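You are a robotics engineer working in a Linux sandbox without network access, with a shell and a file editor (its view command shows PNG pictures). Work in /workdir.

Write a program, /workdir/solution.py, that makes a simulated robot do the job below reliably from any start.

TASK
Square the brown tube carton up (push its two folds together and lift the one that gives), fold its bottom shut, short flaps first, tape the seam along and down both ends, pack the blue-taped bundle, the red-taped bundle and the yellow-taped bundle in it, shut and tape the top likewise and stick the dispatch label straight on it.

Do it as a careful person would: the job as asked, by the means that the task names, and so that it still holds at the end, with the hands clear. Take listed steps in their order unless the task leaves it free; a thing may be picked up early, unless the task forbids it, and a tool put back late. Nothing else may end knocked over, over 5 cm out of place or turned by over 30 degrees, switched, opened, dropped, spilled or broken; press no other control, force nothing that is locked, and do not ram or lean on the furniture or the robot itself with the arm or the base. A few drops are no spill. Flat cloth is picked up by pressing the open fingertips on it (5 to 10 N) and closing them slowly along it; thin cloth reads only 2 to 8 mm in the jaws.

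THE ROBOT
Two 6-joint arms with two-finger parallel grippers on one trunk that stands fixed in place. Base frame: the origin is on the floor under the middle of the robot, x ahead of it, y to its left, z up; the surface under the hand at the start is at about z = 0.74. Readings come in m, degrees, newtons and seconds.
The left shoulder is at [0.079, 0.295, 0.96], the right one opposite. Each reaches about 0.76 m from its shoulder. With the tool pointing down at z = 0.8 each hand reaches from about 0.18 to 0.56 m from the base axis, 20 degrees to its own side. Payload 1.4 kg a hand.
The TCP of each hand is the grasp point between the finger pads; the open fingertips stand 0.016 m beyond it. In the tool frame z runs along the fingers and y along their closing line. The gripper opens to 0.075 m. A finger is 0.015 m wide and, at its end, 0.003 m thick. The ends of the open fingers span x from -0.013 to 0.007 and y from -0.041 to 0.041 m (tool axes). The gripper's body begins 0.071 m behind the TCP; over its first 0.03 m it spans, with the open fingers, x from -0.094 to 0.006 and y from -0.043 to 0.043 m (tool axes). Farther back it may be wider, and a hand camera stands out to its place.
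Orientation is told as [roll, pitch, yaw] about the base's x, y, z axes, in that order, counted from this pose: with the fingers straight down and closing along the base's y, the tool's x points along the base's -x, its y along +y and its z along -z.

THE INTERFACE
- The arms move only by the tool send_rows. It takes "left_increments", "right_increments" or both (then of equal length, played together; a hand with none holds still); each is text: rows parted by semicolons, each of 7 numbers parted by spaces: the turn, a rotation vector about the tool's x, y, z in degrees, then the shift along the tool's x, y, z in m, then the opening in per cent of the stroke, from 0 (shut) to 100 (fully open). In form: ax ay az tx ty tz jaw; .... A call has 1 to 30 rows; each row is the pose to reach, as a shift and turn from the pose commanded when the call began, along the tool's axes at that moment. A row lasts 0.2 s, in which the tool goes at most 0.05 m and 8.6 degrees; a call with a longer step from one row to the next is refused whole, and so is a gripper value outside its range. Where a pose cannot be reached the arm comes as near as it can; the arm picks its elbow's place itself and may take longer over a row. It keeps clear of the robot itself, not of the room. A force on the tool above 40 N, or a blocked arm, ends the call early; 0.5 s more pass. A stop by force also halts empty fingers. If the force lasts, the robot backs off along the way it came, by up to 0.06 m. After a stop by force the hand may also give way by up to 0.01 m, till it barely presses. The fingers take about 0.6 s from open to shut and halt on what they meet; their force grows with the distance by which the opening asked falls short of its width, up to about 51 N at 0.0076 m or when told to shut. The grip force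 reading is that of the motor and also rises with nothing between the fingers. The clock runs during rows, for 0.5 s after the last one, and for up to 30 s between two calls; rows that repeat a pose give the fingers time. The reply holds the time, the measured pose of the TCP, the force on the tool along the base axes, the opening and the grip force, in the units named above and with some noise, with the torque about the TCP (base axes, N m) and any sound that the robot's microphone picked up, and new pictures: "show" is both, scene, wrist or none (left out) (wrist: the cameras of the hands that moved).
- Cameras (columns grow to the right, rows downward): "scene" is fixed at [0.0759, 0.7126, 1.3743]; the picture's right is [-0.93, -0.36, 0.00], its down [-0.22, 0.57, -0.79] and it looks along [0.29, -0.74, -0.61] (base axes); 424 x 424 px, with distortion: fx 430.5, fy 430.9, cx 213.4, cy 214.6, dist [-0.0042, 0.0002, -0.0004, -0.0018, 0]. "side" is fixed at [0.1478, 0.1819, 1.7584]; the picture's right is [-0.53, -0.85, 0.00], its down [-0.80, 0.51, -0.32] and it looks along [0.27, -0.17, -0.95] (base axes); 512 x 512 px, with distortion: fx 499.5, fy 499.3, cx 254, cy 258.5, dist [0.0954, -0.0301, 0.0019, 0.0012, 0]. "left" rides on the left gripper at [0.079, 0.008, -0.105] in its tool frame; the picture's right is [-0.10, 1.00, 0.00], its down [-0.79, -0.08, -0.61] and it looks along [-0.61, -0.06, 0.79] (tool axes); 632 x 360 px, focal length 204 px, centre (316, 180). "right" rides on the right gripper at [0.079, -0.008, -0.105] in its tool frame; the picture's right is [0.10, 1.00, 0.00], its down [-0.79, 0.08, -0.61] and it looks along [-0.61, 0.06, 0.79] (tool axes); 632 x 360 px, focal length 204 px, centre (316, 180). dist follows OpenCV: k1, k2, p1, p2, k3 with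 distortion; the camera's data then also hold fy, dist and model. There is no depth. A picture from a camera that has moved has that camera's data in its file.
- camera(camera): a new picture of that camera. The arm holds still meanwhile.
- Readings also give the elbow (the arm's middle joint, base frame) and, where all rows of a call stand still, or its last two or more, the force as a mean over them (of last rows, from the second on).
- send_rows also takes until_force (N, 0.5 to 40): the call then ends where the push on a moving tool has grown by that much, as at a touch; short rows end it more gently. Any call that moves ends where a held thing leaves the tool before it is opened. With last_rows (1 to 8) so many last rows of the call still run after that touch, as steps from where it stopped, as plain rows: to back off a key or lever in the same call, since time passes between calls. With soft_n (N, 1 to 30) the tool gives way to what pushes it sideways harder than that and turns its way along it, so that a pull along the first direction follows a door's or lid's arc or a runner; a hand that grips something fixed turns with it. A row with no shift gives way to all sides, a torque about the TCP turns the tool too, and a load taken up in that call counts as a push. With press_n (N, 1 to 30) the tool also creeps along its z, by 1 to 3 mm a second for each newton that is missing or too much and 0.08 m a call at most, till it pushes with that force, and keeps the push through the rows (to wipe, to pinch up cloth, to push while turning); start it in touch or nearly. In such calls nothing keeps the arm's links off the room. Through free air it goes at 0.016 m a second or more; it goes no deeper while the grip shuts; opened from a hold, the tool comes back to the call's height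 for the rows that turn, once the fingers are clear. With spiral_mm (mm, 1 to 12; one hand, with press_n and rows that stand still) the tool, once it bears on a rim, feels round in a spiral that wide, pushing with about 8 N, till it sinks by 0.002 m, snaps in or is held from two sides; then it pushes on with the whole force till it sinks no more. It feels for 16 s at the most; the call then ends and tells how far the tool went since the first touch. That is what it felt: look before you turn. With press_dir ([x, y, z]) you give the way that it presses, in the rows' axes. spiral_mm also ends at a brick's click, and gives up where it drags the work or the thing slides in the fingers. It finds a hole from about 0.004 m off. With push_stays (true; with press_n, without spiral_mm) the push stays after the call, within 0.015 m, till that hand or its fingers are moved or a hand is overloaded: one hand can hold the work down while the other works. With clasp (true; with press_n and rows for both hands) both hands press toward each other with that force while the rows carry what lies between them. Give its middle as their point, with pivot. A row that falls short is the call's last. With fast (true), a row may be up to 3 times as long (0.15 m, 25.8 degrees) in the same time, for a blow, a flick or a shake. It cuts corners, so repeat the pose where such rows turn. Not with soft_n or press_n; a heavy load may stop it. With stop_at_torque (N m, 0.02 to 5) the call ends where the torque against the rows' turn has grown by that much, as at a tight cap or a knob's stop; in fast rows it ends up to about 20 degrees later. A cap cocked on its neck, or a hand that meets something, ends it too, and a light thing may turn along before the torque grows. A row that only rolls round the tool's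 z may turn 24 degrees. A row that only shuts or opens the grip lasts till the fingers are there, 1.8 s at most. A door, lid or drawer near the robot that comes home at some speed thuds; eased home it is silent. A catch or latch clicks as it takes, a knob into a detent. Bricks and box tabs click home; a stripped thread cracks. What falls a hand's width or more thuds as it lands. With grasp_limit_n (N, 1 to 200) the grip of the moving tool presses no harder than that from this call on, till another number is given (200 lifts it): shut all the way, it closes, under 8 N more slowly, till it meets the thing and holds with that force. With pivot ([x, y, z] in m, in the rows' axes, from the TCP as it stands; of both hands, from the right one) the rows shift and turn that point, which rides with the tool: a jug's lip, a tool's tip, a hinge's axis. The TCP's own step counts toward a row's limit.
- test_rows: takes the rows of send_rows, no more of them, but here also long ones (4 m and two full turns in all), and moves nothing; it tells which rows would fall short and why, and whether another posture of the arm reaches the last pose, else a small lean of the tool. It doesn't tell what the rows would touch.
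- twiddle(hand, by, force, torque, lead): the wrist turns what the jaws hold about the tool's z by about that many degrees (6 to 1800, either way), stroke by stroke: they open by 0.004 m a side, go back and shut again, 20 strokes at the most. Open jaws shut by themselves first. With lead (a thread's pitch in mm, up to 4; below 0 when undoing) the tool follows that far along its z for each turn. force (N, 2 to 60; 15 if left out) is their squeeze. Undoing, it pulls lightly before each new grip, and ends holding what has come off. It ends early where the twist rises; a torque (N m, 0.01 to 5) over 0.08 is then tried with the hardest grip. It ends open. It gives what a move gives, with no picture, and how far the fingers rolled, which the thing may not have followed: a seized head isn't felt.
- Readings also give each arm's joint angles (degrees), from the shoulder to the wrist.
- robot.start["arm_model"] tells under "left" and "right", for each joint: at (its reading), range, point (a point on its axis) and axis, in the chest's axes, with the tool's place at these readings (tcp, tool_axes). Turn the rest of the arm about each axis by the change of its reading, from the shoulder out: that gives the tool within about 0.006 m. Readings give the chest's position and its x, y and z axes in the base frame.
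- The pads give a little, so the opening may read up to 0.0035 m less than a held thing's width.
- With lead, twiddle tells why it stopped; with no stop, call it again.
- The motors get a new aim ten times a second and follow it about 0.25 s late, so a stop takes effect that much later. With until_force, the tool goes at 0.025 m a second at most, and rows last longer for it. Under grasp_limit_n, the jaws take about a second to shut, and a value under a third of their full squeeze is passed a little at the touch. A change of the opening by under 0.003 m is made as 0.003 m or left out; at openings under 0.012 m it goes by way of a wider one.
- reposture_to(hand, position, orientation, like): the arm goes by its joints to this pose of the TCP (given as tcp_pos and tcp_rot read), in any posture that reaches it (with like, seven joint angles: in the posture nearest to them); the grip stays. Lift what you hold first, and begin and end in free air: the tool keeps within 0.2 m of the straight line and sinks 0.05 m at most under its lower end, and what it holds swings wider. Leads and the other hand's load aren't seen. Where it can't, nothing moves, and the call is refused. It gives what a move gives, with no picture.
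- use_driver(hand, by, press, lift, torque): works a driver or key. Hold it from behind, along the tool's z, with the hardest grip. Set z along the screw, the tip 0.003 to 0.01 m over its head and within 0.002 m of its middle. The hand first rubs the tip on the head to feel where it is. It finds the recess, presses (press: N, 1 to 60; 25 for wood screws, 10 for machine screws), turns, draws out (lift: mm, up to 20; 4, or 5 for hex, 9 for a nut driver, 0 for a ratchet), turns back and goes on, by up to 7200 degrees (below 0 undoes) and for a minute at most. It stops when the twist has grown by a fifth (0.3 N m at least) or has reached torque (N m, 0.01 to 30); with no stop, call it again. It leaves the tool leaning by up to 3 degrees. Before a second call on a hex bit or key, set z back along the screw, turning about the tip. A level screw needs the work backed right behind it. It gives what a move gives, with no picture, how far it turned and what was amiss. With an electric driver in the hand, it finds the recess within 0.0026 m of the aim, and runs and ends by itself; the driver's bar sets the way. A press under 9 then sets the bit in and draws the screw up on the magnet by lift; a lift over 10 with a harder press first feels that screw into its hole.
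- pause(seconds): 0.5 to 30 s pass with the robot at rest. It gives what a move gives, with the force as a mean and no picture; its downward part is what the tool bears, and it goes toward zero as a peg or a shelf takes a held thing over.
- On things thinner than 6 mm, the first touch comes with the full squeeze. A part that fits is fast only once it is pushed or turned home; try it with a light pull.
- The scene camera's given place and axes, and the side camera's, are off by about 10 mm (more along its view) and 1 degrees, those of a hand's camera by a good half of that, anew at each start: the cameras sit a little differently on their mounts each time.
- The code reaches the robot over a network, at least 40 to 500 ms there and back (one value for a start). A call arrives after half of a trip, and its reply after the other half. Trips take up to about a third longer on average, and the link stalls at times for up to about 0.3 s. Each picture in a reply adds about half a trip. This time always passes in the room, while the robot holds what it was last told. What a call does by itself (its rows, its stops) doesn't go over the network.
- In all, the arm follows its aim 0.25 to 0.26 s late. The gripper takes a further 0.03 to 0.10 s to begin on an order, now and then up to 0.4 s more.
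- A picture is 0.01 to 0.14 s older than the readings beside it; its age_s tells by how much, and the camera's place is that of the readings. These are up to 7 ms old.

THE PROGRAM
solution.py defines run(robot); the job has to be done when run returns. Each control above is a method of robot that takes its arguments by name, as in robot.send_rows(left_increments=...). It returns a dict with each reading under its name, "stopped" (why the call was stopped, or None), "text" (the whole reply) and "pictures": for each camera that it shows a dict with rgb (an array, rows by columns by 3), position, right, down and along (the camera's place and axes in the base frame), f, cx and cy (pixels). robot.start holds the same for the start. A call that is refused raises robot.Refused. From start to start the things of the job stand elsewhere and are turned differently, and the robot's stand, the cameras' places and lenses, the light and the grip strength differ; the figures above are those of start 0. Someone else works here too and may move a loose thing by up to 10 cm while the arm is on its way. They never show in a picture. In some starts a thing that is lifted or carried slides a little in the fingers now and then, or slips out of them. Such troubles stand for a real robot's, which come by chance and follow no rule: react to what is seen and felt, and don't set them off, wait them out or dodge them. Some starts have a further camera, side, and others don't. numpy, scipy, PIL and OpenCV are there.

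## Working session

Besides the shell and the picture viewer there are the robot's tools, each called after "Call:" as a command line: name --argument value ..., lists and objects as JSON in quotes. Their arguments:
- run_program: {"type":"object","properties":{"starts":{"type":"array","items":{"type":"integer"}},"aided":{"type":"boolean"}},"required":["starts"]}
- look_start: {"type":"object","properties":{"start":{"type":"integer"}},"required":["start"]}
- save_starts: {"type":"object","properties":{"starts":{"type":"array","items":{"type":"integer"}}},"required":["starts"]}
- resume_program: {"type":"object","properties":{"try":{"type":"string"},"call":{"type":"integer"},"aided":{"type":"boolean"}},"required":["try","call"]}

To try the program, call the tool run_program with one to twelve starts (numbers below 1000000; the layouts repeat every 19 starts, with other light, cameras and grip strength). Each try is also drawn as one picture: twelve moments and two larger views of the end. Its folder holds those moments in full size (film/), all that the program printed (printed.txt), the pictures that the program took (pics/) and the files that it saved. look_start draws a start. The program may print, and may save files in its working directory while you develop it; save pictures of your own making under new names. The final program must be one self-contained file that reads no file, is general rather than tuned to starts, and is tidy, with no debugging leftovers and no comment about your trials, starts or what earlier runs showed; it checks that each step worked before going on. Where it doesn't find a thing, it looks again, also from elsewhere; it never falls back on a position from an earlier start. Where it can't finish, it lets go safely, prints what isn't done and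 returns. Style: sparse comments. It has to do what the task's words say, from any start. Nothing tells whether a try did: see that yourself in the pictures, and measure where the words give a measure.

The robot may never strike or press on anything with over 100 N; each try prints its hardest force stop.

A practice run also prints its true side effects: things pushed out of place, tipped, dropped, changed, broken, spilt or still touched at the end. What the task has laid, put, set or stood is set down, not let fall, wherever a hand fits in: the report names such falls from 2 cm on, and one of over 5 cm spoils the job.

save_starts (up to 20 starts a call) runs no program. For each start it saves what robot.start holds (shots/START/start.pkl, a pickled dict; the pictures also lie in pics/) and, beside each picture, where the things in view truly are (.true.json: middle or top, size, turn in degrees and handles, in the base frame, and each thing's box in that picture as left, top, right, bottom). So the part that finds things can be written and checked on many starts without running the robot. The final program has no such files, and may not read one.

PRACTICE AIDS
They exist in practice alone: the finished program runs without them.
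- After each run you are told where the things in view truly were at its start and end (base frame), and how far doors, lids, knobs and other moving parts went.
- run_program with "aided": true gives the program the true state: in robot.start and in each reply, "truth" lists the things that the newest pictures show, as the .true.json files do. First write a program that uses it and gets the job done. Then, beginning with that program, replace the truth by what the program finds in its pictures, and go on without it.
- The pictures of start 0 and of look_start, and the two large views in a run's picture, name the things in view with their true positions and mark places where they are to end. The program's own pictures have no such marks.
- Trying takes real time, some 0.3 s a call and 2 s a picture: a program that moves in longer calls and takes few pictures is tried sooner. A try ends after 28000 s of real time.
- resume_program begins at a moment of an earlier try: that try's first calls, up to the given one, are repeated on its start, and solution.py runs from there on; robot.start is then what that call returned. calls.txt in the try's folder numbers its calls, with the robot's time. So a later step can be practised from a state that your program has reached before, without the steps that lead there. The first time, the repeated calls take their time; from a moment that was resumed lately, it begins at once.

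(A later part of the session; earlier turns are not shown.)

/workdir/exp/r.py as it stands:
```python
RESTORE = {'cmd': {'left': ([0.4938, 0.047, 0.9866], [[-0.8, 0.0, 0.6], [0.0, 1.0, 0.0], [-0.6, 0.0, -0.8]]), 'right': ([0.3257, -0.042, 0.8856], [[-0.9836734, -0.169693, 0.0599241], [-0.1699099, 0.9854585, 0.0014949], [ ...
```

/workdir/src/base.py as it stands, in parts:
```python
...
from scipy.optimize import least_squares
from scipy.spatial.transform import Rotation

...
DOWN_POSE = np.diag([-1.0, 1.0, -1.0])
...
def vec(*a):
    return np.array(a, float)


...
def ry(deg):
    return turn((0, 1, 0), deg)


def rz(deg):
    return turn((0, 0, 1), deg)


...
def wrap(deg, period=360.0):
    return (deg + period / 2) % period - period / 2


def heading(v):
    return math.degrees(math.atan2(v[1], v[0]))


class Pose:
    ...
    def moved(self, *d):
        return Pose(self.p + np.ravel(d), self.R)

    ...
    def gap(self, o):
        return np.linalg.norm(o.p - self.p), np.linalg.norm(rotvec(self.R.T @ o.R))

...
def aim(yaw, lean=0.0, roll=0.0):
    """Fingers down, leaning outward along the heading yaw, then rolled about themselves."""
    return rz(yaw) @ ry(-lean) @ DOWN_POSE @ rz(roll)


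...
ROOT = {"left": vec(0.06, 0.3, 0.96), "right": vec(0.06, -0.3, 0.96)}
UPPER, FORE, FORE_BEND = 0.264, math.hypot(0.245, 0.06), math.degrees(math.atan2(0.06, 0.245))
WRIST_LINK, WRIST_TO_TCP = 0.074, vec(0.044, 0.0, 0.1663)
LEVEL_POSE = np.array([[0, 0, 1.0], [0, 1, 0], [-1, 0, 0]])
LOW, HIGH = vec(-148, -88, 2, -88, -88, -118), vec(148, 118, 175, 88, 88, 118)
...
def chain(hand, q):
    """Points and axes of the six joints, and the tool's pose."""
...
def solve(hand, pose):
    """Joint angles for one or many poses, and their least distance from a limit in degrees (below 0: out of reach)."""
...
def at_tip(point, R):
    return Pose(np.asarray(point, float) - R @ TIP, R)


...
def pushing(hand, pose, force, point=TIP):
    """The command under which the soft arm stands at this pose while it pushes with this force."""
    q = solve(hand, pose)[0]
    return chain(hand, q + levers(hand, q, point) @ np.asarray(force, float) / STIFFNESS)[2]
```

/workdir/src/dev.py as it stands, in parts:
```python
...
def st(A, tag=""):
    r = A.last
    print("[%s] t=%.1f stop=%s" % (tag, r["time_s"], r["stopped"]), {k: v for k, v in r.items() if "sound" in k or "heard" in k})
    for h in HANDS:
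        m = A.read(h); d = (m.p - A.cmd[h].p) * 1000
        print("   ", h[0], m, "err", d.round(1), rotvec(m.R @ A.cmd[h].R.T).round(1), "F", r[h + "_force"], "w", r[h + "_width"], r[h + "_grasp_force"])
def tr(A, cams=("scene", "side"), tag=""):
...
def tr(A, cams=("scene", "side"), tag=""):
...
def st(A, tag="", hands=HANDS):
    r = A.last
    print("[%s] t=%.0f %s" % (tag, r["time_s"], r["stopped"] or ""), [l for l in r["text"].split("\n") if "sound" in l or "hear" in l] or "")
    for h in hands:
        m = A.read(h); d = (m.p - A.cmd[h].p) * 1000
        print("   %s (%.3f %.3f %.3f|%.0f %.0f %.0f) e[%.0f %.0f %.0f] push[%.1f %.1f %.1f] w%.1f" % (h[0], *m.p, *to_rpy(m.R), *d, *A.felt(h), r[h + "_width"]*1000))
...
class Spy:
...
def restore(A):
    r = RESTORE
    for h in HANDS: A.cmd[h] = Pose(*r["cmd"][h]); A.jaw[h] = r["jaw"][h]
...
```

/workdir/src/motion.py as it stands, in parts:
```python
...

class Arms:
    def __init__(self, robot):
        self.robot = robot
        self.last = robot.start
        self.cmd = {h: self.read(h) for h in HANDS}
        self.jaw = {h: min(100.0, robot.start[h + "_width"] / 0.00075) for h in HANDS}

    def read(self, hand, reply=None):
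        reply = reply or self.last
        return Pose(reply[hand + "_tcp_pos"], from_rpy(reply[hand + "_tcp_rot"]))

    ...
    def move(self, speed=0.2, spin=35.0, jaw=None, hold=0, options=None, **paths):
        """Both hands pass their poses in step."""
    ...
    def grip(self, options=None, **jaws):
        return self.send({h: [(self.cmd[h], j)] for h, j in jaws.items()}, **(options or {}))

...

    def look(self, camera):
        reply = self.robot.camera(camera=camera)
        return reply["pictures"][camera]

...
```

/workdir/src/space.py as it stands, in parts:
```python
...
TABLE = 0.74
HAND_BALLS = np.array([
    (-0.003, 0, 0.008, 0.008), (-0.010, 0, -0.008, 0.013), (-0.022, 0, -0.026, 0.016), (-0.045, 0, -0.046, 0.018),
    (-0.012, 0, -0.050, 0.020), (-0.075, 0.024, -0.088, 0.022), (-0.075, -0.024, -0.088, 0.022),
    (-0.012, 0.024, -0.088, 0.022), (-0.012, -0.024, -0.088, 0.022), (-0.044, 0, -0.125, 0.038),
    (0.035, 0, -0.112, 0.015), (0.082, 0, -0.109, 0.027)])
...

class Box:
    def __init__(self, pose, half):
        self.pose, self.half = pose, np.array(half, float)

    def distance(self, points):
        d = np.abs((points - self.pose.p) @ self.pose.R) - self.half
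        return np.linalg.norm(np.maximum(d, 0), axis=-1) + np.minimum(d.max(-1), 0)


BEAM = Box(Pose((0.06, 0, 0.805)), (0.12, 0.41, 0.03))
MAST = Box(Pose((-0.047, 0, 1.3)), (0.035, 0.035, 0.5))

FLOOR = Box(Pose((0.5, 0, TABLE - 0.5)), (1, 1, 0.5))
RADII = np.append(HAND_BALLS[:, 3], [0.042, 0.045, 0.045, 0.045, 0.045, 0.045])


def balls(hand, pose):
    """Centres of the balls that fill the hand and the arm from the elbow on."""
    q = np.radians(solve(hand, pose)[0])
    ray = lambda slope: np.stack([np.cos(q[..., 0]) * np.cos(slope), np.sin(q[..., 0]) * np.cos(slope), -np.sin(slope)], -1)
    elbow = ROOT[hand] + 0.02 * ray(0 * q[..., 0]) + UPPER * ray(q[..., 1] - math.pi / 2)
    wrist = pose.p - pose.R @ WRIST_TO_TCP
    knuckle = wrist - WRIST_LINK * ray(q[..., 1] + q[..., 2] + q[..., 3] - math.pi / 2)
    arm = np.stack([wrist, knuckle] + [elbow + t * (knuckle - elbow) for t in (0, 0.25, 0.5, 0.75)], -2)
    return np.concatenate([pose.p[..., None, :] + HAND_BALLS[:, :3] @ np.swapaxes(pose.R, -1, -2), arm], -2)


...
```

```bash
cd /workdir && cat exp/stand.py exp/f3.py exp/f4.py exp/t2.py exp/t1.py; cat rs.py mk.sh
```

```text
CORN = np.array([(a*0.124,b*0.131,c*0.084) for a in (1,-1) for b in (1,-1) for c in (1,-1)])
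def stand(A, yaw1):
    r = A.read('right'); A.move(right=r.moved(0,-0.08,0.04), speed=0.1)
    T = tr(A, ('left','scene'))
    c = T['brown tube carton']; th = T['brown tube carton left wall']['now']
    K = Pose(c['centre'], rz(c['yaw'])) @ Pose((0.16*math.cos(math.radians(th)),0,0.0018+0.16*math.sin(math.radians(th))-0.08))
    head, bend = 33, 20
    f = vec(-math.sin(math.radians(head)), math.cos(math.radians(head)), 0)
    G = at_tip((0.035,-0.1305+0.035,0.0818), tool_axes(f, np.cross(f,UP)))
    hinge = vec(0,-0.0505,0.0818)
    def carried(t, tilt, lift):
        R = rz(c['yaw'] + (yaw1-c['yaw'])*t) @ rx(-tilt)
        p = K.p + t*(vec(0.40,0.0,0)-K.p); p[2] = 0.74 + lift - (CORN@R.T)[:,2].min()
        return Pose(p,R)
    first = K@G.turned(rx(-bend), hinge)
    path = [carried(t, 20+60*t, 0.04)@G for t in np.linspace(0,1,7)]
    chk('right', first, *path)
    pre = first.moved(0,0,-0.012)@Pose((0,0,-0.05)); chk('right',pre)
    A.swing(right=pre.moved(0,-0.03,0.06)); A.grip(right=70); A.move(right=pre, speed=0.1); A.move(right=first.moved(0,0,-0.012), speed=0.05)
    A.move(right=first, jaw=dict(right=0), hold=3)
    for part in (path[:1],path[1:4],path[4:]):
        A.move(right=[pushing('right',P,(0,0,1)) for P in part], speed=0.08, spin=25)
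    E = carried(1,90,0); pivot = E@vec(0,0.131,-0.082)
    arc = [E.turned(turn(E.R[:,0], 90-a), pivot) @ G.turned(rx(a-80), hinge) for a in (70,80,90)]; chk('right',*arc)
    A.move(right=arc[0], speed=0.05)
    A.move(right=arc[1:], speed=0.05)
    A.grip(right=60); A.move(right=arc[-1]@Pose((0,0,-0.07)), speed=0.06)

def frame(T):
    c = T['brown tube carton']; w = [t['now'] if 'back' not in n else 180-t['now'] for n,t in T.items() if n.endswith('wall') and 'now' in t]; th = math.radians(w[0])
    C = Pose(c['centre'], rz(c['yaw']))
    return Pose(C@vec(0.08*math.cos(th),0,0) + rz(c['yaw'])@vec(0,0.0018+0.08*math.sin(th),0.0505), rz(c['yaw']+180))

def run(robot):
    robot = Spy(robot); A = Arms(robot); restore(A)
    S = frame(tr(A,('scene','side'))); print(S)
    def at(end, a, f=0, up=0, lean=72):
        s, c = math.sin(math.radians(a)), math.cos(math.radians(a))
        p = S@vec(end*(0.122-0.074*s), 0, 0.074*c+up)
        h = 'left' if end<0 else 'right'
        R = aim(end*88, lean); P = vec(0.007,0,-0.012)
        g = Pose(p-R@P, R); chk(h,g)
        return pushing(h, g, f*R[:,0], P)
    def face(end, a, f=0, r=0.05, lean=72):
        s, c = math.sin(math.radians(a)), math.cos(math.radians(a))
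        p = S@vec(end*(0.122-r*s+0.004*c), 0, r*c+0.004*s)
        h = 'left' if end<0 else 'right'
        g = at_tip(p, aim(end*88, lean)); chk(h,g)
        return pushing(h, g, f*(S.R@vec(-end*c,0,-s)))
    A.move(right=A.cmd['right'].moved(0,-0.15,0.03), left=A.cmd['left'].moved(0,0,0.08))
    A.swing(left=at(-1,0,up=0.09).moved(0,0.15,0.03)); A.move(left=[at(-1,0,up=0.09),at(-1,0,up=0.01)], speed=0.1); st(A,'at',['left']); tr(A,('left','side'))
    for a,f in ((0,3),(10,5),(20,6),(35,7),(50,7),(65,7),(80,7)):
        A.move(left=at(-1,a,f), speed=0.04); st(A,str(a),['left']); tr(A,('side',))
    A.move(left=[at(-1,a) for a in (60,40,20)]+[at(-1,10,up=0.02)], speed=0.08); tr(A,('side',))

def run(robot):
    robot = Spy(robot); A = Arms(robot); restore(A)
    S = frame(tr(A,('scene','side'))); print(S)
    def at(end, a, f=0, up=0, lean=72):
        s, c = math.sin(math.radians(a)), math.cos(math.radians(a))
        p = S@vec(end*(0.122-0.074*s), 0, 0.074*c+up)
        h = 'left' if end<0 else 'right'
        R = aim(end*85, lean); P = vec(0.007,0,-0.012)
        g = Pose(p-R@P, R); chk(h,g)
        return pushing(h, g, f*R[:,0], P)
    def face(end, a, f=0, r=0.058, lean=60):
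        s, c = math.sin(math.radians(a)), math.cos(math.radians(a))
        p = S@vec(end*(0.122-r*s+0.006*c), 0, r*c+0.006*s)
        h = 'left' if end<0 else 'right'
        g = at_tip(p, aim(end*85, lean)); chk(h,g)
        return pushing(h, g, f*(S.R@vec(-end*c,0,-s)))
    A.move(left=at(-1,10,up=0.09)); A.swing(left=Pose((0.33,0.3,1.0),aim(0,10)))
    A.swing(right=at(1,0,up=0.09).moved(0,-0.12,0.02)); A.move(right=[at(1,0,up=0.09),at(1,0,up=0.01)], speed=0.1)
    A.move(right=[at(1,a,f) for a,f in ((0,3),(10,5),(20,6),(35,7),(50,6),(65,5))], speed=0.05); st(A,'65',['right']); tr(A,('side',))
    for a in (90,110,125,140):
        A.move(right=face(1,a,5,lean=np.interp(a,(90,125),(60,45))), speed=0.05); st(A,str(a),['right']); tr(A,('side',))
    A.move(right=[face(1,110,lean=50),face(1,80),at(1,40),at(1,10,up=0.09)], speed=0.1); T = tr(A,('side',)); S = frame(T)
    # yaw by the back flap
    c = T['brown tube carton']; K = Pose(S.p-vec(0,0,0.0505), rz(c['yaw'])@rx(-90)); head=33
    f = vec(-math.sin(math.radians(head)), math.cos(math.radians(head)), 0)
    G = at_tip((0.035,-0.1305+0.03,0.0818), tool_axes(f, np.cross(f,UP)))
    E = Pose((0.42,-0.03,K.p[2]), rz(-180)@rx(-90))
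    for k in (K,E): print(solve('right',k@G))
    A.grip(right=50); A.move(right=[(K@G).moved(0,0,0.06)], speed=0.12); A.move(right=K@G, speed=0.06); A.grip(right=0); st(A,'pinch',['right']); tr(A,('side',))
    A.move(right=[pushing('right',(K.blend(E,t)@G).moved(0,0,0.02),(0,0,1)) for t in np.linspace(0,1,7)]+[E@G], speed=0.08, spin=25); st(A,'yawed',['right']); tr(A,('side',))
    A.grip(right=50); A.move(right=(E@G).moved(0,0,0.05), speed=0.08); A.move(right=(E@G).moved(0,-0.15,0.05)); A.swing(right=Pose((0.33,-0.42,1.0),aim(-10,10))); tr(A,('side','scene')); gun(A)

def run(robot):
    robot = Spy(robot); A = Arms(robot); restore(A)
    S = frame(tr(A,('scene','side'))); print(S)
    # left hand pinches the left long flap at the far end
    f = unit(vec(0.6,0,-0.8)); P = at_tip(vec(0.505,0.047,0.975), tool_axes(f, vec(-1,0,0))); chk('left',P, P.moved(0,0,0.05))
    A.grip(left=50,right=0); A.swing(left=P.moved(0,0.03,0.06)); A.move(left=[P.moved(0,0,0.04),P], speed=0.08); A.grip(left=0); st(A,'pinch',['left']); tr(A,('side',))
    def near(a, f=0, r=0.058, out=0):
        s, c = math.sin(math.radians(a)), math.cos(math.radians(a))
        n = -rz(S and heading(S.R[:,0]))[:,0]; n = n if n[0]<0 else -n
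        p = S.p + n*(0.122-r*s+(0.008+out)*c) + UP*(r*c+(0.008+out)*s) + vec(0,-0.01,0)
        g = at_tip(p, aim(10,np.interp(a,(60,130,160),(25,15,0)))); chk('right',g)
        print('gap', ease('right', g, other=balls('left',P)).round(), end=' ')
        return pushing('right', g, f*(-n*c-UP*s))
    A.swing(right=near(40,out=0.02).moved(-0.08,-0.1,0.02)); A.move(right=[near(40,out=0.02).moved(-0.05,0,0.02),near(40,out=0.01)], speed=0.1)
    for aa in ((50,70,90,110),(125,),(140,),(155,),(170,)):
        A.move(right=[near(a,4) for a in aa], speed=0.05); st(A,str(aa[-1])); tr(A,('side','right'))
    A.move(right=[near(a) for a in (150,120,90,60,40)], speed=0.08); tr(A,('side','right'))

GRIP = Pose((-0.060,-0.017,-0.006), aim(180,-8))
def run(robot):
    robot = Spy(robot); A = Arms(robot); restore(A)
    l, r = A.read('left'), A.read('right')
    A.grip(left=50); A.move(left=[l.moved(0,0,0.05), l.moved(-0.03,0.2,0.06)], speed=0.15)
    A.move(right=[r.moved(0.01,0,0.04), r.moved(0.0,0,0.07), r.moved(-0.12,0,0.09), r.moved(-0.13,-0.05,0.12), r.moved(-0.13,-0.22,0.12)], speed=0.1)
    S = frame(tr(A,('scene','side'))); print(S)
    def face(side, a, f=0, r=0.066, out=0):
        s, c = math.sin(math.radians(a)), math.cos(math.radians(a))
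        p = S@vec(side*0.0, side*(0.082-r*s+(0.003+out)*c), 0.002+r*c+(0.003+out)*s)
        n = S.R@vec(0,side,0); h = 'left' if n[1]>0 else 'right'
        g = at_tip(p, aim(-85*np.sign(n[1]), 58)); chk(h,g)
        return pushing(h, g, f*(-n*c-UP*s))
    L = 1 if S.R[1,1]>0 else -1
    A.grip(left=40,right=40); A.swing(right=face(-L,0,out=0.12), left=face(L,0,out=0.1))
    A.move(right=face(-L,0,out=0.008), left=face(L,0,out=0.008), speed=0.1); st(A,'at'); tr(A,('side',))
    for aa,f in (((0,),3),((10,),5),((20,),5),((30,45),6),((60,75),6),((90,),6),((90,),9)):
        A.move(right=[face(-L,a,f) for a in aa], left=[face(L,a,f) for a in aa], speed=0.05); st(A,str(aa[-1])); T=tr(A,('side',))
        if aa[-1]>=20 and T['brown tube carton front bottom flap']['now']<aa[-1]/2: return
    A.move(right=[face(-L,a) for a in (70,50,30,10)], left=[face(L,a) for a in (70,50,30,10)], speed=0.08); tr(A,('side',))
# usage: rs.py RUN CALL  -> prints a RESTORE line with the commanded poses at that call
import pickle,sys,numpy as np
run,call=sys.argv[1],int(sys.argv[2])
t=[float(l.split()[1]) for l in open('runs/%s/calls.txt'%run) if int(l.split()[0])==call][0]
L=pickle.load(open('runs/%s/log.pkl'%run,'rb')); r=min(L,key=lambda r:abs(r['time_s']-t))
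assert abs(r['time_s']-t)<0.4,(t,r['time_s'])
print('RESTORE =',repr(dict(cmd={h:(p.round(6).tolist(),R.round(7).tolist()) for h,(p,R) in r['cmd'].items()},jaw=r.get('jaw',dict(left=0,right=40)))))
#!/bin/bash
cd /workdir; cat src/base.py src/space.py src/motion.py src/dev.py "$@" > solution.py; python3 -m py_compile solution.py
```

```bash
cd /workdir && ls runs/055_start5 runs/055_start5/film runs/055_start5/pics | head -80; cat shots/5/pics/000_scene.true.json | head -c 6000
```

```text
runs/055_start5:
calls.txt
film
film.png
log.pkl
pics
printed.txt
solution.py

runs/055_start5/film:
00_274s.png
01_274s.png
02_274s.png
03_285s.png
04_285s.png
05_285s.png
06_285s.png
07_285s.png
08_285s.png
09_297s.png
10_297s.png
11_297s.png

runs/055_start5/pics:
236_scene.json
236_scene.png
237_side.json
237_side.png
241_side.json
241_side.png
243_side.json
243_side.png
245_side.json
245_side.png
247_side.json
247_side.png
{"time_s": 0.0, "things": [{"name": "brown tube carton", "centre": [0.46, -0.09, 0.742], "size": [0.24, 0.101, 0.004], "yaw": -90.0, "tilt": 0, "foot_top_z": [0.74, 0.743], "box": [196, 206, 250, 243]}, {"name": "blue-taped bundle", "centre": [0.435, 0.068, 0.758], "size": [0.038, 0.22, 0.035], "yaw": 86.0, "tilt": 0, "foot_top_z": [0.74, 0.775], "box": [177, 222, 245, 270]}, {"name": "brown tube carton inside", "top": [0.415, -0.09, 0.823], "size": [0.228, 0.148], "yaw": -90.0}, {"name": "red-taped bundle", "centre": [0.426, 0.141, 0.758], "size": [0.038, 0.22, 0.035], "yaw": -94.0, "tilt": 0, "foot_top_z": [0.74, 0.775], "box": [165, 240, 230, 279]}, {"name": "yellow-taped bundle", "centre": [0.574, 0.281, 0.758], "size": [0.038, 0.22, 0.035], "yaw": -51.0, "tilt": 0, "foot_top_z": [0.74, 0.775], "box": [83, 268, 167, 289]}, {"name": "dispatch label", "centre":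 [0.685, -0.3, 0.815], "size": [0.076, 0.114, 0.0], "yaw": -90.0, "tilt": 0, "foot_top_z": [0.814, 0.816], "box": [187, 120, 225, 143]}, {"name": "brown tube carton front bottom flap", "centre": [0.369, -0.09, 0.742], "handles": [[0.336, -0.051, 0.742]], "moves": "turns", "axis": [0.0, 1.0, 0.0], "pivot": [0.409, -0.09, 0.742], "now": 0.0, "shut_open": [90.0, 0.0], "box": [225, 201, 282, 254]}, {"name": "brown tube carton left bottom flap", "centre": [0.373, -0.05, 0.748], "handles": [[0.34, -0.076, 0.749]], "moves": "turns", "axis": [0.0, -1.0, 0.03], "pivot": [0.413, -0.05, 0.748], "now": 0.0, "shut_open": [90.0, 0.0], "box": [224, 206, 271, 253]}, {"name": "brown tube carton back bottom flap", "centre": [0.369, -0.25, 0.751], "handles": [[0.336, -0.289, 0.751]], "moves": "turns", "axis": [0.0, -1.0, 0.0], "pivot": [0.409, -0.25, 0.751], "now": 0.0, "shut_open": [90.0, 0.0], "box": [250, 166, 302, 215]}, {"name": "brown tube carton left wall", "centre": [0.46, -0.05, 0.748], "moves": "turns", "axis": [-1.0, 0.0, 0.0], "pivot": [0.46, -0.13, 0.749], "now": 2.0, "shut_open": [90.0, 0.0], "box": [197, 193, 249, 242]}, {"name": "brown tube carton back wall", "centre": [0.46, -0.25, 0.751], "moves": "turns", "axis": [-1.0, 0.0, 0.0], "pivot": [0.46, -0.37, 0.749], "now": 178.0, "shut_open": [90.0, 0.0], "box": [222, 151, 278, 206]}, {"name": "brown tube carton front top flap", "centre": [0.551, -0.09, 0.742], "handles": [[0.584, -0.09, 0.742]], "moves": "turns", "axis": [0.0, -1.0, 0.0], "pivot": [0.511, -0.09, 0.742], "now": 0.0, "shut_open": [90.0, 0.0], "box": [176, 184, 222, 227]}, {"name": "brown tube carton left top flap", "centre": [0.547, -0.05, 0.748], "handles": [[0.58, -0.05, 0.748]], "moves": "turns", "axis": [0.0, 1.0, -0.03], "pivot": [0.507, -0.05, 0.748], "now":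 0.0, "shut_open": [90.0, 0.0], "box": [176, 184, 223, 227]}, {"name": "brown tube carton back top flap", "centre": [0.551, -0.25, 0.751], "handles": [[0.583, -0.25, 0.751]], "moves": "turns", "axis": [0.0, 1.0, 0.0], "pivot": [0.511, -0.25, 0.751], "now": 0.0, "shut_open": [90.0, 0.0], "box": [203, 144, 255, 192]}, {"name": "leaflet", "centre": [0.0, 0.799, 0.873], "size": [0.42, 0.193, 0.265], "yaw": 0.0, "tilt": 0, "foot_top_z": [0.74, 1.005]}]}
```

View /workdir/runs/055_start5/film.png

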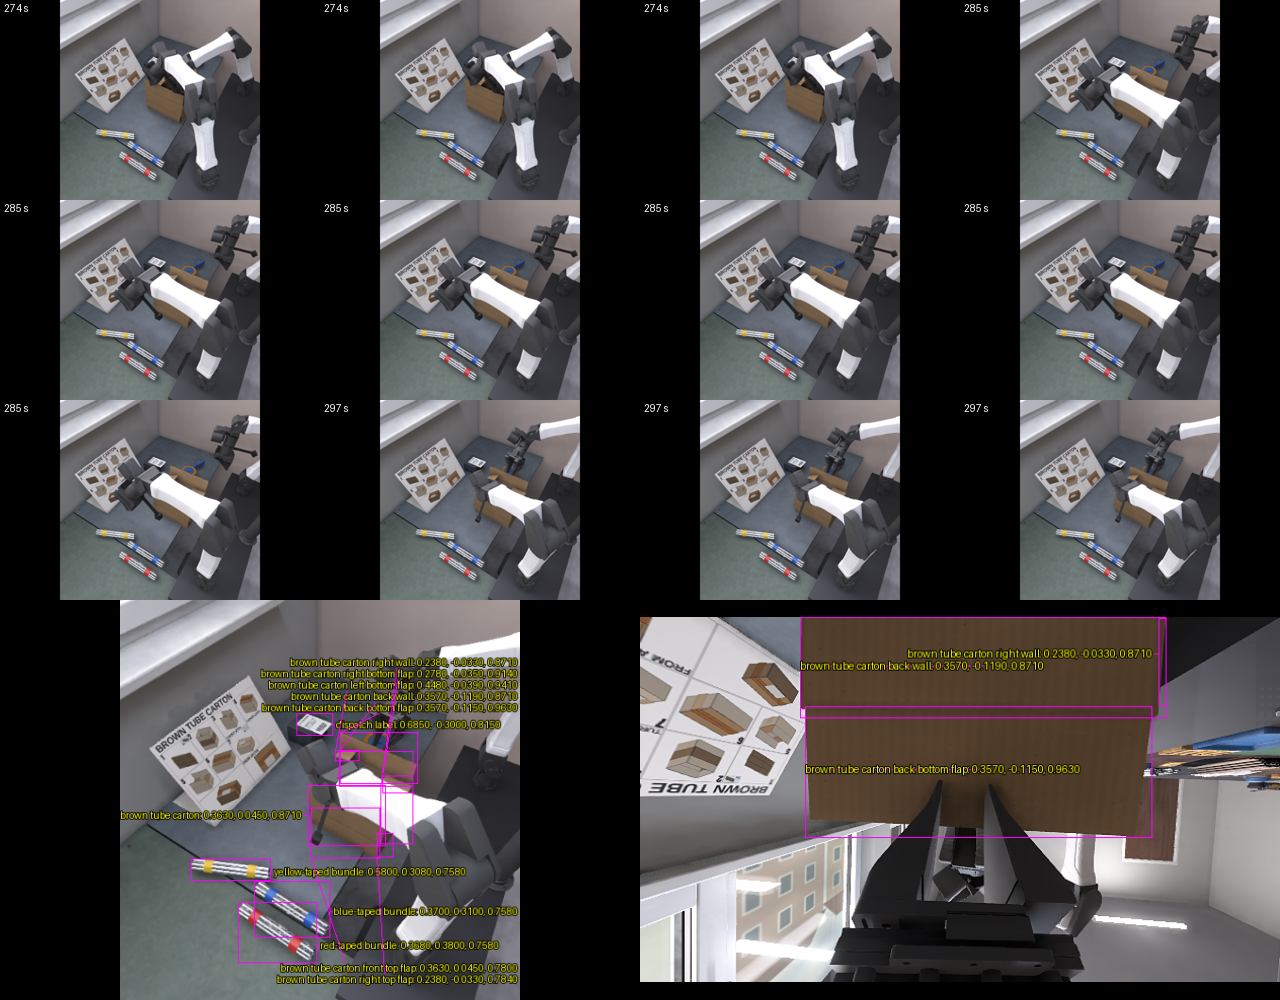

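```bash
cd /workdir && cat runs/055_start5/printed.txt; tail -20 runs/055_start5/calls.txt | cut -c1-150; ls runs/053_start5 runs/054_start5; cat runs/054_start5/printed.txt | tail -30
```

```text
   T  ([0.37, 0.046, 0.871], 178.0, 90) None kb=-1 kt=1 kw=92 fb=0 ft=0 lb=56 lw=88 rb=100 rt=0 rw=88
(0.3637 -0.0356 0.9215 | 180.0 -0.0 178.0)
[at] t=292  
   l (0.365 0.074 0.998|0 -58 -85) e[-1 2 1] push[0.7 -1.7 -1.1] w29.7
   r (0.357 -0.144 0.999|2 -59 83) e[-2 -1 2] push[1.9 2.9 -3.1] w30.0
   T  ([0.37, 0.046, 0.871], 178.0, 90) None kb=-1 kt=1 kw=92 fb=0 ft=0 lb=56 lt=0 lw=88 rb=100 rt=0 rw=88
[0] t=294  
   l (0.363 0.061 1.001|0 -59 -86) e[0 6 -1] push[0.7 -3.2 -0.9] w29.7
   r (0.356 -0.133 1.001|2 -60 84) e[-2 -6 -1] push[2.1 5.0 -3.3] w30.0
   T  ([0.365, 0.044, 0.872], 179.0, 90) None kb=3 kt=1 kw=91 fb=2 ft=0 lb=56 lt=0 lw=89 rb=96 rt=0 rw=89
[10] t=295  
   l (0.365 0.061 0.992|-1 -56 -84) e[6 20 -9] push[0.7 -8.6 -1.8] w29.4
   r (0.356 -0.130 0.995|3 -58 82) e[0 -18 -6] push[2.5 9.5 -4.4] w30.0
   T  ([0.363, 0.045, 0.871], 178.0, 90) None kb=5 kt=1 kw=90 fb=4 ft=0 lb=56 lt=0 lw=90 rb=96 rt=0 rw=90
[20] t=297  
   l (0.366 0.061 0.979|-2 -54 -81) e[8 30 -15] push[1.3 -12.0 -3.3] w29.4
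   r (0.359 -0.130 0.984|3 -54 80) e[3 -27 -10] push[2.5 12.4 -4.7] w30.0
   T  ([0.363, 0.045, 0.871], 178.0, 90) None kb=5 kt=1 kw=90 fb=4 ft=0 lb=56 lt=0 lw=90 rb=96 rt=0 rw=90
182 272.2 s camera
183 273.5 s send_rows
184 273.7 s camera
185 274.0 s camera
186 275.4 s send_rows
187 276.5 s send_rows
188 279.1 s send_rows
189 284.6 s send_rows
190 284.9 s camera
191 285.2 s camera
192 286.4 s send_rows
193 290.1 s send_rows
194 292.1 s send_rows
195 292.3 s camera
196 293.5 s send_rows
197 293.7 s camera
198 295.1 s send_rows
199 295.4 s camera
200 296.6 s send_rows
201 296.9 s camera
runs/053_start5:
calls.txt
film
film.png
log.pkl
pics
printed.txt
solution.py

runs/054_start5:
calls.txt
film
film.png
log.pkl
pics
printed.txt
solution.py
   <1 send_rows> right hand out of reach, approached as far as the arm can: row 1 (row 1: the arm would meet the other arm; short by 0.013 m and 0.0 degrees)
   T  ([0.423, 0.045, 0.871], -180.0, 90) [0.424, -0.037, 0.916] kb=-1 kt=1 kw=92 fb=1 ft=0 lb=70 lw=88 rb=159 rt=0 rw=88
   T  ([0.382, 0.046, 0.871], 178.0, 90) None kb=-1 kt=1 kw=92 fb=1 ft=0 lb=70 lt=0 lw=88 rb=129 rt=0 rw=88
(0.3758 -0.0356 0.9215 | 180.0 -0.0 178.0)
[at] t=287  
   l (0.378 0.073 0.998|1 -58 -86) e[0 1 2] push[0.4 -1.4 -0.8] w29.7
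   r (0.367 -0.145 0.999|2 -58 83) e[-4 -2 3] push[2.4 3.5 -3.5] w30.0
   T  ([0.329, -0.073, 0.871], -147.0, 90) [0.374, -0.142, 0.916] kb=-2 kt=1 kw=92 fb=1 ft=0 lb=64 lw=88 rb=95 rt=0 rw=88
[0] t=289  
   l (0.374 0.057 1.002|1 -59 -87) e[-0 2 0] push[-0.1 -0.6 0.4] w29.7
   r (0.366 -0.130 1.002|2 -60 85) e[-4 -4 1] push[2.2 3.7 -2.6] w30.0
   T  ([0.329, -0.073, 0.871], -147.0, 90) [0.374, -0.142, 0.916] kb=-2 kt=1 kw=92 fb=1 ft=0 lb=64 lw=88 rb=95 rt=0 rw=88
[10] t=290  
   l (0.371 0.042 1.000|0 -60 -88) e[0 2 -0] push[0.3 -1.1 -0.4] w29.7
   r (0.364 -0.115 1.003|2 -61 86) e[-4 -4 2] push[1.9 3.8 -2.8] w30.0
   T  ([0.329, -0.071, 0.871], -147.0, 90) [0.373, -0.14, 0.916] kb=-0 kt=1 kw=92 fb=1 ft=0 lb=64 lt=0 lw=88 rb=95 rw=88
[20] t=292  
   l (0.370 0.033 0.995|-0 -59 -87) e[1 2 2] push[0.3 -1.3 -0.9] w29.7
   r (0.364 -0.105 0.999|3 -60 85) e[-4 -3 5] push[2.3 4.2 -3.3] w30.0
   T  ([0.328, -0.064, 0.871], -149.0, 90) [0.37, -0.134, 0.916] kb=-0 kt=1 kw=92 fb=1 ft=0 lb=64 lt=0 lw=88 rb=95 rw=88
```

```bash
cd /workdir && python3 - <<'E'
s=open('src/space.py').read()
i=s.index('def balls(')
head=s[:i]
new='''def spins(axis, deg):
    deg = np.asarray(deg, float)
    return Rotation.from_euler(axis, deg.reshape(-1, 1), degrees=True).as_matrix().reshape(deg.shape + (3, 3))


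def forward(hand, q):
    """The tool's poses and the elbow, knuckle and wrist for many sets of joint angles."""
    R1 = spins("z", q[..., 0])
    R3 = R1 @ spins("y", q[..., 1] + q[..., 2] - 90)
    R4 = R3 @ spins("y", q[..., 3])
    elbow = ROOT[hand] + 0.02 * R1[..., 0] + UPPER * (R1 @ spins("y", q[..., 1]))[..., 2]
    knuckle = elbow + R3 @ vec(0.245, 0, 0.06)
    wrist = knuckle + WRIST_LINK * R4[..., 0]
    R = R4 @ spins("z", q[..., 4]) @ spins("x", q[..., 5]) @ LEVEL_POSE
    return Pose(wrist + R @ WRIST_TO_TCP, R), elbow, knuckle, wrist


def balls(hand, q, jaw=0.0, held=None):
    """Centres and radii of balls that fill the fingers, the hand, the arm from the elbow on and what it holds."""
    pose, elbow, knuckle, wrist = forward(hand, q)
    spread = vec(0, jaw * 0.000375, 0, 0)
    tool = np.vstack([FINGER + spread, FINGER - spread, HAND] + ([] if held is None else [held]))
    arm = np.stack([wrist, knuckle] + [elbow + t * (knuckle - elbow) for t in (0, 0.25, 0.5, 0.75)], -2)
    centres = pose.p[..., None, :] + tool[:, :3] @ np.swapaxes(pose.R, -1, -2)
    return np.concatenate([centres, arm], -2), np.append(tool[:, 3], [0.042] + [0.045] * 5)


class Room:
    """What one arm has to keep clear of; its fingers may touch some of the boxes."""

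    def __init__(self, hand, boxes=(), touching=(), other=None, jaw=0.0, held=None):
        self.hand, self.boxes, self.touching, self.other, self.jaw, self.held = hand, boxes, touching, other, jaw, held

    def clearance(self, q):
        """The lesser of the joints' margin in degrees and the gap in mm."""
        centres, radii = balls(self.hand, q, self.jaw, self.held)
        score = 3 * np.minimum(q - LOW, HIGH - q).min(-1)
        for first, group in ((0, (BEAM, MAST, *self.boxes)), (2 * len(FINGER), self.touching)):
            for box in group:
                score = np.minimum(score, 1000 * (box.distance(centres[..., first:, :]) - radii[first:]).min(-1))
        if self.other is not None:
            gaps = np.linalg.norm(centres[..., None, :] - self.other[0], axis=-1) - radii[:, None] - self.other[1]
            score = np.minimum(score, 1000 * (gaps.min((-1, -2)) - ARM_GAP))
        return score

    def ease(self, pose):
        q, margin = solve(self.hand, pose)
        return np.minimum(3 * margin, self.clearance(q))

    def route(self, a, b, gap=25.0):
        """Joint angles that lead from a to b clear of everything, or None."""
        rng = np.random.default_rng(0)
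        first, last = self.clearance(a) - 2, self.clearance(b) - 2
        far = lambda u, v: np.linalg.norm((u - v) * SWEEP, axis=-1)
        free = lambda q: self.clearance(q) > np.minimum(gap, np.minimum(first + 0.1 * far(q, a), last + 0.1 * far(q, b)))
        line = lambda u, v: np.linspace(u, v, 2 + int(far(u, v) / 6))
        if free(line(a, b)).all():
            return [a, b]
        for count in (120, 500):
            around = [c + rng.normal(size=(count, 6)) * s / SWEEP for c, s in ((a, 25), (b, 25), (a, 70), (b, 70), ((a + b) / 2, 110))]
            nodes = np.vstack(around)
            nodes = np.vstack([a, b, nodes[free(nodes)]])
            cost = far(nodes[:, None], nodes) ** 1.3 + 60
            checked = set()
            for _ in range(4 * count):
                before = shortest_path(cost, indices=0, return_predecessors=True)[1]
                way = [1]
                while way[0] > 0:
                    way.insert(0, before[way[0]])
                if way[0] < 0:
                    break
                blocked = [e for e in zip(way, way[1:]) if e not in checked and not free(line(*nodes[list(e)])).all()]
                if not blocked:
                    return list(nodes[way])
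                checked.update(set(zip(way, way[1:])) - set(blocked))
                for i, j in blocked:
                    cost[i, j] = cost[j, i] = 0
        return None


def aims(yaws, leans, rolls):
    """Many orientations at once, and their yaw, lean and roll."""
    grid = np.array(np.meshgrid(yaws, leans, rolls, indexing="ij"), float).reshape(3, -1).T
    return spins("z", grid[:, 0]) @ spins("y", -grid[:, 1]) @ DOWN_POSE @ spins("z", grid[:, 2]), grid
'''
head=head[:head.index('HAND_BALLS')]+'''FINGER = np.array([(-0.003, 0, 0.009, 0.007), (-0.010, 0, -0.008, 0.012), (-0.022, 0, -0.026, 0.015),
                   (-0.045, 0, -0.046, 0.017), (-0.010, 0, -0.050, 0.017)])
HAND = np.array([(-0.075, 0.024, -0.088, 0.022), (-0.075, -0.024, -0.088, 0.022), (-0.012, 0.024, -0.088, 0.022),
                 (-0.012, -0.024, -0.088, 0.022), (-0.044, 0, -0.125, 0.038), (0.035, 0, -0.112, 0.015),
                 (0.082, 0, -0.109, 0.027)])
ARM_GAP = 0.035
SWEEP = vec(7, 7, 6, 4.5, 3.5, 2)


'''+head[head.index('class Box'):]
head=head.replace('''

FLOOR = Box(Pose((0.5, 0, TABLE - 0.5)), (1, 1, 0.5))
RADII = np.append(HAND_BALLS[:, 3], [0.042, 0.045, 0.045, 0.045, 0.045, 0.045])
''','''FLOOR = Box(Pose((0.5, 0, TABLE - 0.5)), (1, 1, 0.5))
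''').replace('0.5))\n\nFLOOR','0.5))\nFLOOR')
open('src/space.py','w').write(head+new)
b=open('src/base.py').read().replace('from scipy.spatial','from scipy.sparse.csgraph import shortest_path\nfrom scipy.spatial')
open('src/base.py','w').write(b)
m=open('src/motion.py').read()
m=m.replace('''    def look(self''','''    def joints(self, hand):
        return solve(hand, self.cmd[hand])[0]

    def room(self, hand, boxes=(), touching=(), jaw=None, held=None, other=None):
        mate = OTHER[hand]
        q = self.joints(mate) if other is None else solve(mate, other)[0]
        return Room(hand, boxes, touching, balls(mate, q, self.jaw[mate]), self.jaw[hand] if jaw is None else jaw, held)

    def go(self, hand, goal, boxes, held=None, speed=0.245):
        """Travels to a pose round whatever is in the way."""
        way = self.room(hand, [FLOOR, *boxes], held=held).route(self.joints(hand), solve(hand, goal)[0])
        if way is None:
            raise Trouble("no way for the %s hand" % hand)
        poses = []
        for a, b in zip(way, way[1:]):
            fine = forward(hand, np.linspace(a, b, 21))[0]
            gaps = np.array([fine[i].gap(fine[i + 1]) for i in range(20)]).max(0) * 20
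            n = max(1, math.ceil(max(gaps[0] / (0.185 * speed), gaps[1] / (32 * speed))))
            poses += [chain(hand, q)[2] for q in np.linspace(a, b, n + 1)[1:]] + [chain(hand, b)[2]]
        return self.move(speed=0.245, spin=42, **{hand: poses[:-1]})

    def look(self''')
m=m.replace('class Arms:','''OTHER = {"left": "right", "right": "left"}


class Trouble(Exception):
    pass


class Arms:''')
open('src/motion.py','w').write(m)
E
cat src/base.py src/space.py > lib.py; sed -n 1,35p src/space.py
cat > exp/flaps.py <<'E'
HALF = {0: 0.1218, 1: 0.0818}; FLAP = {0: 0.074, 1: 0.08}
def frame(T):
    c = T['brown tube carton']; w = [t['now'] if 'back' not in n else 180-t['now'] for n,t in T.items() if n.endswith('wall') and 'now' in t]; th = math.radians(w[0])
    C = Pose(c['centre'], rz(c['yaw']))
    return Pose(C@vec(0.08*math.cos(th),0,0) + rz(c['yaw'])@vec(0,0.0018+0.08*math.sin(th),0.0505), rz(c['yaw']+180))
def flap(S, k, a):
    """k quarter turns from S.x; axes: x = outer normal, y = along hinge, z = along flap"""
    return S @ Pose(R=rz(90*k)) @ Pose((HALF[k%2],0,0), ry(-a))
def boxes_of(S, angles):
    h = S.p[2]-TABLE
    body = [Box(flap(S,k,0)@Pose((0,0,-h/2)), (0.002,HALF[1-k%2],h/2)) for k in range(4)]
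    return body, [Box(flap(S,k,a)@Pose((0,0,FLAP[k%2]/2)), (0.002,HALF[1-k%2]-0.004,FLAP[k%2]/2)) for k,a in enumerate(angles)]
def side(S, d):
    return int(round(wrap(heading(d)-heading(S.R[:,0]))/90))%4
E
cat > t.py <<'E'
from lib import *
exec(open('exp/flaps.py').read())
import time
for yaw in (0,-30,30,-45,45):
  S=Pose((0.40,0.0,0.922),rz(90+yaw))   # k=0 left, 2 right, 1 near, 3 far
  body,fl=boxes_of(S,[0,0,0,0])
  for w,k in (('left',0),('right',2)):
    o='right' if w=='left' else 'left'
    inward=heading(-flap(S,k,0).R[:,0])
    arc=[at_tip(flap(S,k,a)@vec(0.006,0,0.058),aim(inward,55-0.35*a)) for a in (0,30,60,90,120,160)]
    q=np.array([solve(w,p)[0] for p in arc]); 
    e=[Room(w,[fl[1],fl[3]],body).ease(p).round() for p in arc]
    res=[]
    for kk in (1,3):
      for lean in (20,35,50,65):
        p=flap(S,kk,0)@vec(0,0,0.06)+flap(S,k,0).R[:,0]*-0.085
        P=at_tip(p,aim(inward+180,lean))
        m=min(Room(o,[fl[0],fl[2]],body+fl,balls(w,qq),30).ease(P) for qq in q)
        res.append((int(m),kk,lean))
    print(yaw,w,np.array(e),sorted(res)[::-1][:4])
t=time.time(); S=Pose((0.40,0.0,0.922),rz(90)); body,fl=boxes_of(S,[0,0,0,0])
r=Room('right',body+fl+[FLOOR]).route(solve('right',at_tip((0.4,0.2,0.95),aim(60,20)))[0],solve('right',at_tip((0.4,-0.2,0.9),aim(60,20)))[0]); print(np.round(r),time.time()-t)
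E
python3 t.py
```

```text
# ---------------------------------------------------------------- room to move

TABLE = 0.74
FINGER = np.array([(-0.003, 0, 0.009, 0.007), (-0.010, 0, -0.008, 0.012), (-0.022, 0, -0.026, 0.015),
                   (-0.045, 0, -0.046, 0.017), (-0.010, 0, -0.050, 0.017)])
HAND = np.array([(-0.075, 0.024, -0.088, 0.022), (-0.075, -0.024, -0.088, 0.022), (-0.012, 0.024, -0.088, 0.022),
                 (-0.012, -0.024, -0.088, 0.022), (-0.044, 0, -0.125, 0.038), (0.035, 0, -0.112, 0.015),
                 (0.082, 0, -0.109, 0.027)])
ARM_GAP = 0.035
SWEEP = vec(7, 7, 6, 4.5, 3.5, 2)


class Box:
    def __init__(self, pose, half):
        self.pose, self.half = pose, np.array(half, float)

    def distance(self, points):
        d = np.abs((points - self.pose.p) @ self.pose.R) - self.half
        return np.linalg.norm(np.maximum(d, 0), axis=-1) + np.minimum(d.max(-1), 0)


BEAM = Box(Pose((0.06, 0, 0.805)), (0.12, 0.41, 0.03))
MAST = Box(Pose((-0.047, 0, 1.3)), (0.035, 0.035, 0.5))
FLOOR = Box(Pose((0.5, 0, TABLE - 0.5)), (1, 1, 0.5))


def spins(axis, deg):
    deg = np.asarray(deg, float)
    return Rotation.from_euler(axis, deg.reshape(-1, 1), degrees=True).as_matrix().reshape(deg.shape + (3, 3))


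def forward(hand, q):
    """The tool's poses and the elbow, knuckle and wrist for many sets of joint angles."""
0 left [72. 67. 51. 39. 34. 34.] [(17, 3, 35), (17, 1, 35), (17, 1, 20), (10, 3, 50)]
0 right [72. 67. 51. 39. 34. 34.] [(17, 3, 35), (17, 1, 35), (17, 1, 20), (10, 3, 50)]
-30 left [-118.  -87.  -19.   15.   34.   34.] [(17, 3, 35), (17, 3, 20), (17, 1, 35), (10, 3, 50)]
-30 right [72. 67. 51. 39. 34. 34.] [(8, 1, 20), (-4, 1, 35), (-29, 1, 50), (-70, 1, 65)]
30 left [72. 67. 51. 39. 34. 34.] [(8, 1, 20), (-4, 1, 35), (-29, 1, 50), (-70, 1, 65)]
30 right [-118.  -87.  -19.   15.   34.   34.] [(17, 3, 35), (17, 3, 20), (17, 1, 35), (10, 3, 50)]
-45 left [-140. -111.  -85.  -38.   12.   34.] [(18, 3, 20), (17, 3, 35), (16, 1, 35), (10, 3, 50)]
-45 right [72. 67. 51. 39. 34. 34.] [(-24, 1, 20), (-61, 1, 35), (-115, 1, 50), (-142, 3, 20)]
45 left [72. 67. 51. 39. 34. 34.] [(-24, 1, 20), (-61, 1, 35), (-115, 1, 50), (-142, 3, 20)]
45 right [-140. -111.  -85.  -38.   12.   34.] [(18, 3, 20), (17, 3, 35), (16, 1, 35), (10, 3, 50)]
[[ 56.  65.  14.  81.   1.  -4.]
 [ 53.  59.  14.  71.  -1.   3.]
 [ 25.  30.  43.  55.  -4. -14.]
 [ 15.  13.  96.  50.  16. -47.]
 [ 14.  12. 106.  48.  14. -45.]] 0.09445047378540039
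```

```bash
cd /workdir && python3 rs.py 046_start5 101 > exp/r.py && cat > exp/x.py <<'E'
def run(robot):
    robot = Spy(robot); A = Arms(robot); restore(A)
    A.move(right=A.cmd['right'].moved(0,-0.08,0.03))
    ang = {}
    for w in ('right','left'):
        S = frame(tr(A,('scene','side'))); o = OTHER[w]
        k = side(S, vec(0,1 if w=='left' else -1,0)); kk = side(S, vec(-1,0,0))
        body, fl = boxes_of(S,[ang.get(i,0) for i in range(4)])
        inward = heading(-flap(S,k,0).R[:,0])
        P = at_tip(flap(S,kk,0)@vec(0,0,0.058)-flap(S,k,0).R[:,0]*0.085, aim(inward+180,35))
        def arc(a, f=0, out=0):
            F = flap(S,k,a); lat = flap(S,kk,0).R[:,0]*0.01
            return pushing(w, at_tip(F@vec(0.007+out,0,0.058)+lat, aim(inward,55-0.35*a)), -f*F.R[:,0])
        A.grip(**{w:0,o:50})
        A.go(w, arc(0,out=0.05), body+fl); A.go(o, P.moved(0,0,0.045), body+fl)
        A.move(**{o:P, w:arc(0,out=0.01)}, speed=0.08); A.grip(**{o:0}); st(A,'pinch'); tr(A,('side',))
        for aa in ((0,10,20),(35,50,70,90),(110,130,145),(160,)):
            A.move(**{w:[arc(a,min(4,1+a/7)) for a in aa]}, speed=0.05); st(A,str(aa[-1])); tr(A,('side',))
        A.move(**{w:[arc(a) for a in (150,125,100,80,60)]}, speed=0.08); ang[k]=95
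        A.grip(**{o:50}); A.move(**{o:P.moved(0,0,0.045), w:arc(60).moved(0,0,0.02)}, speed=0.1)
    tr(A,('side','scene'))
E
./mk.sh exp/r.py exp/flaps.py exp/x.py
```

```text
(no output)
```

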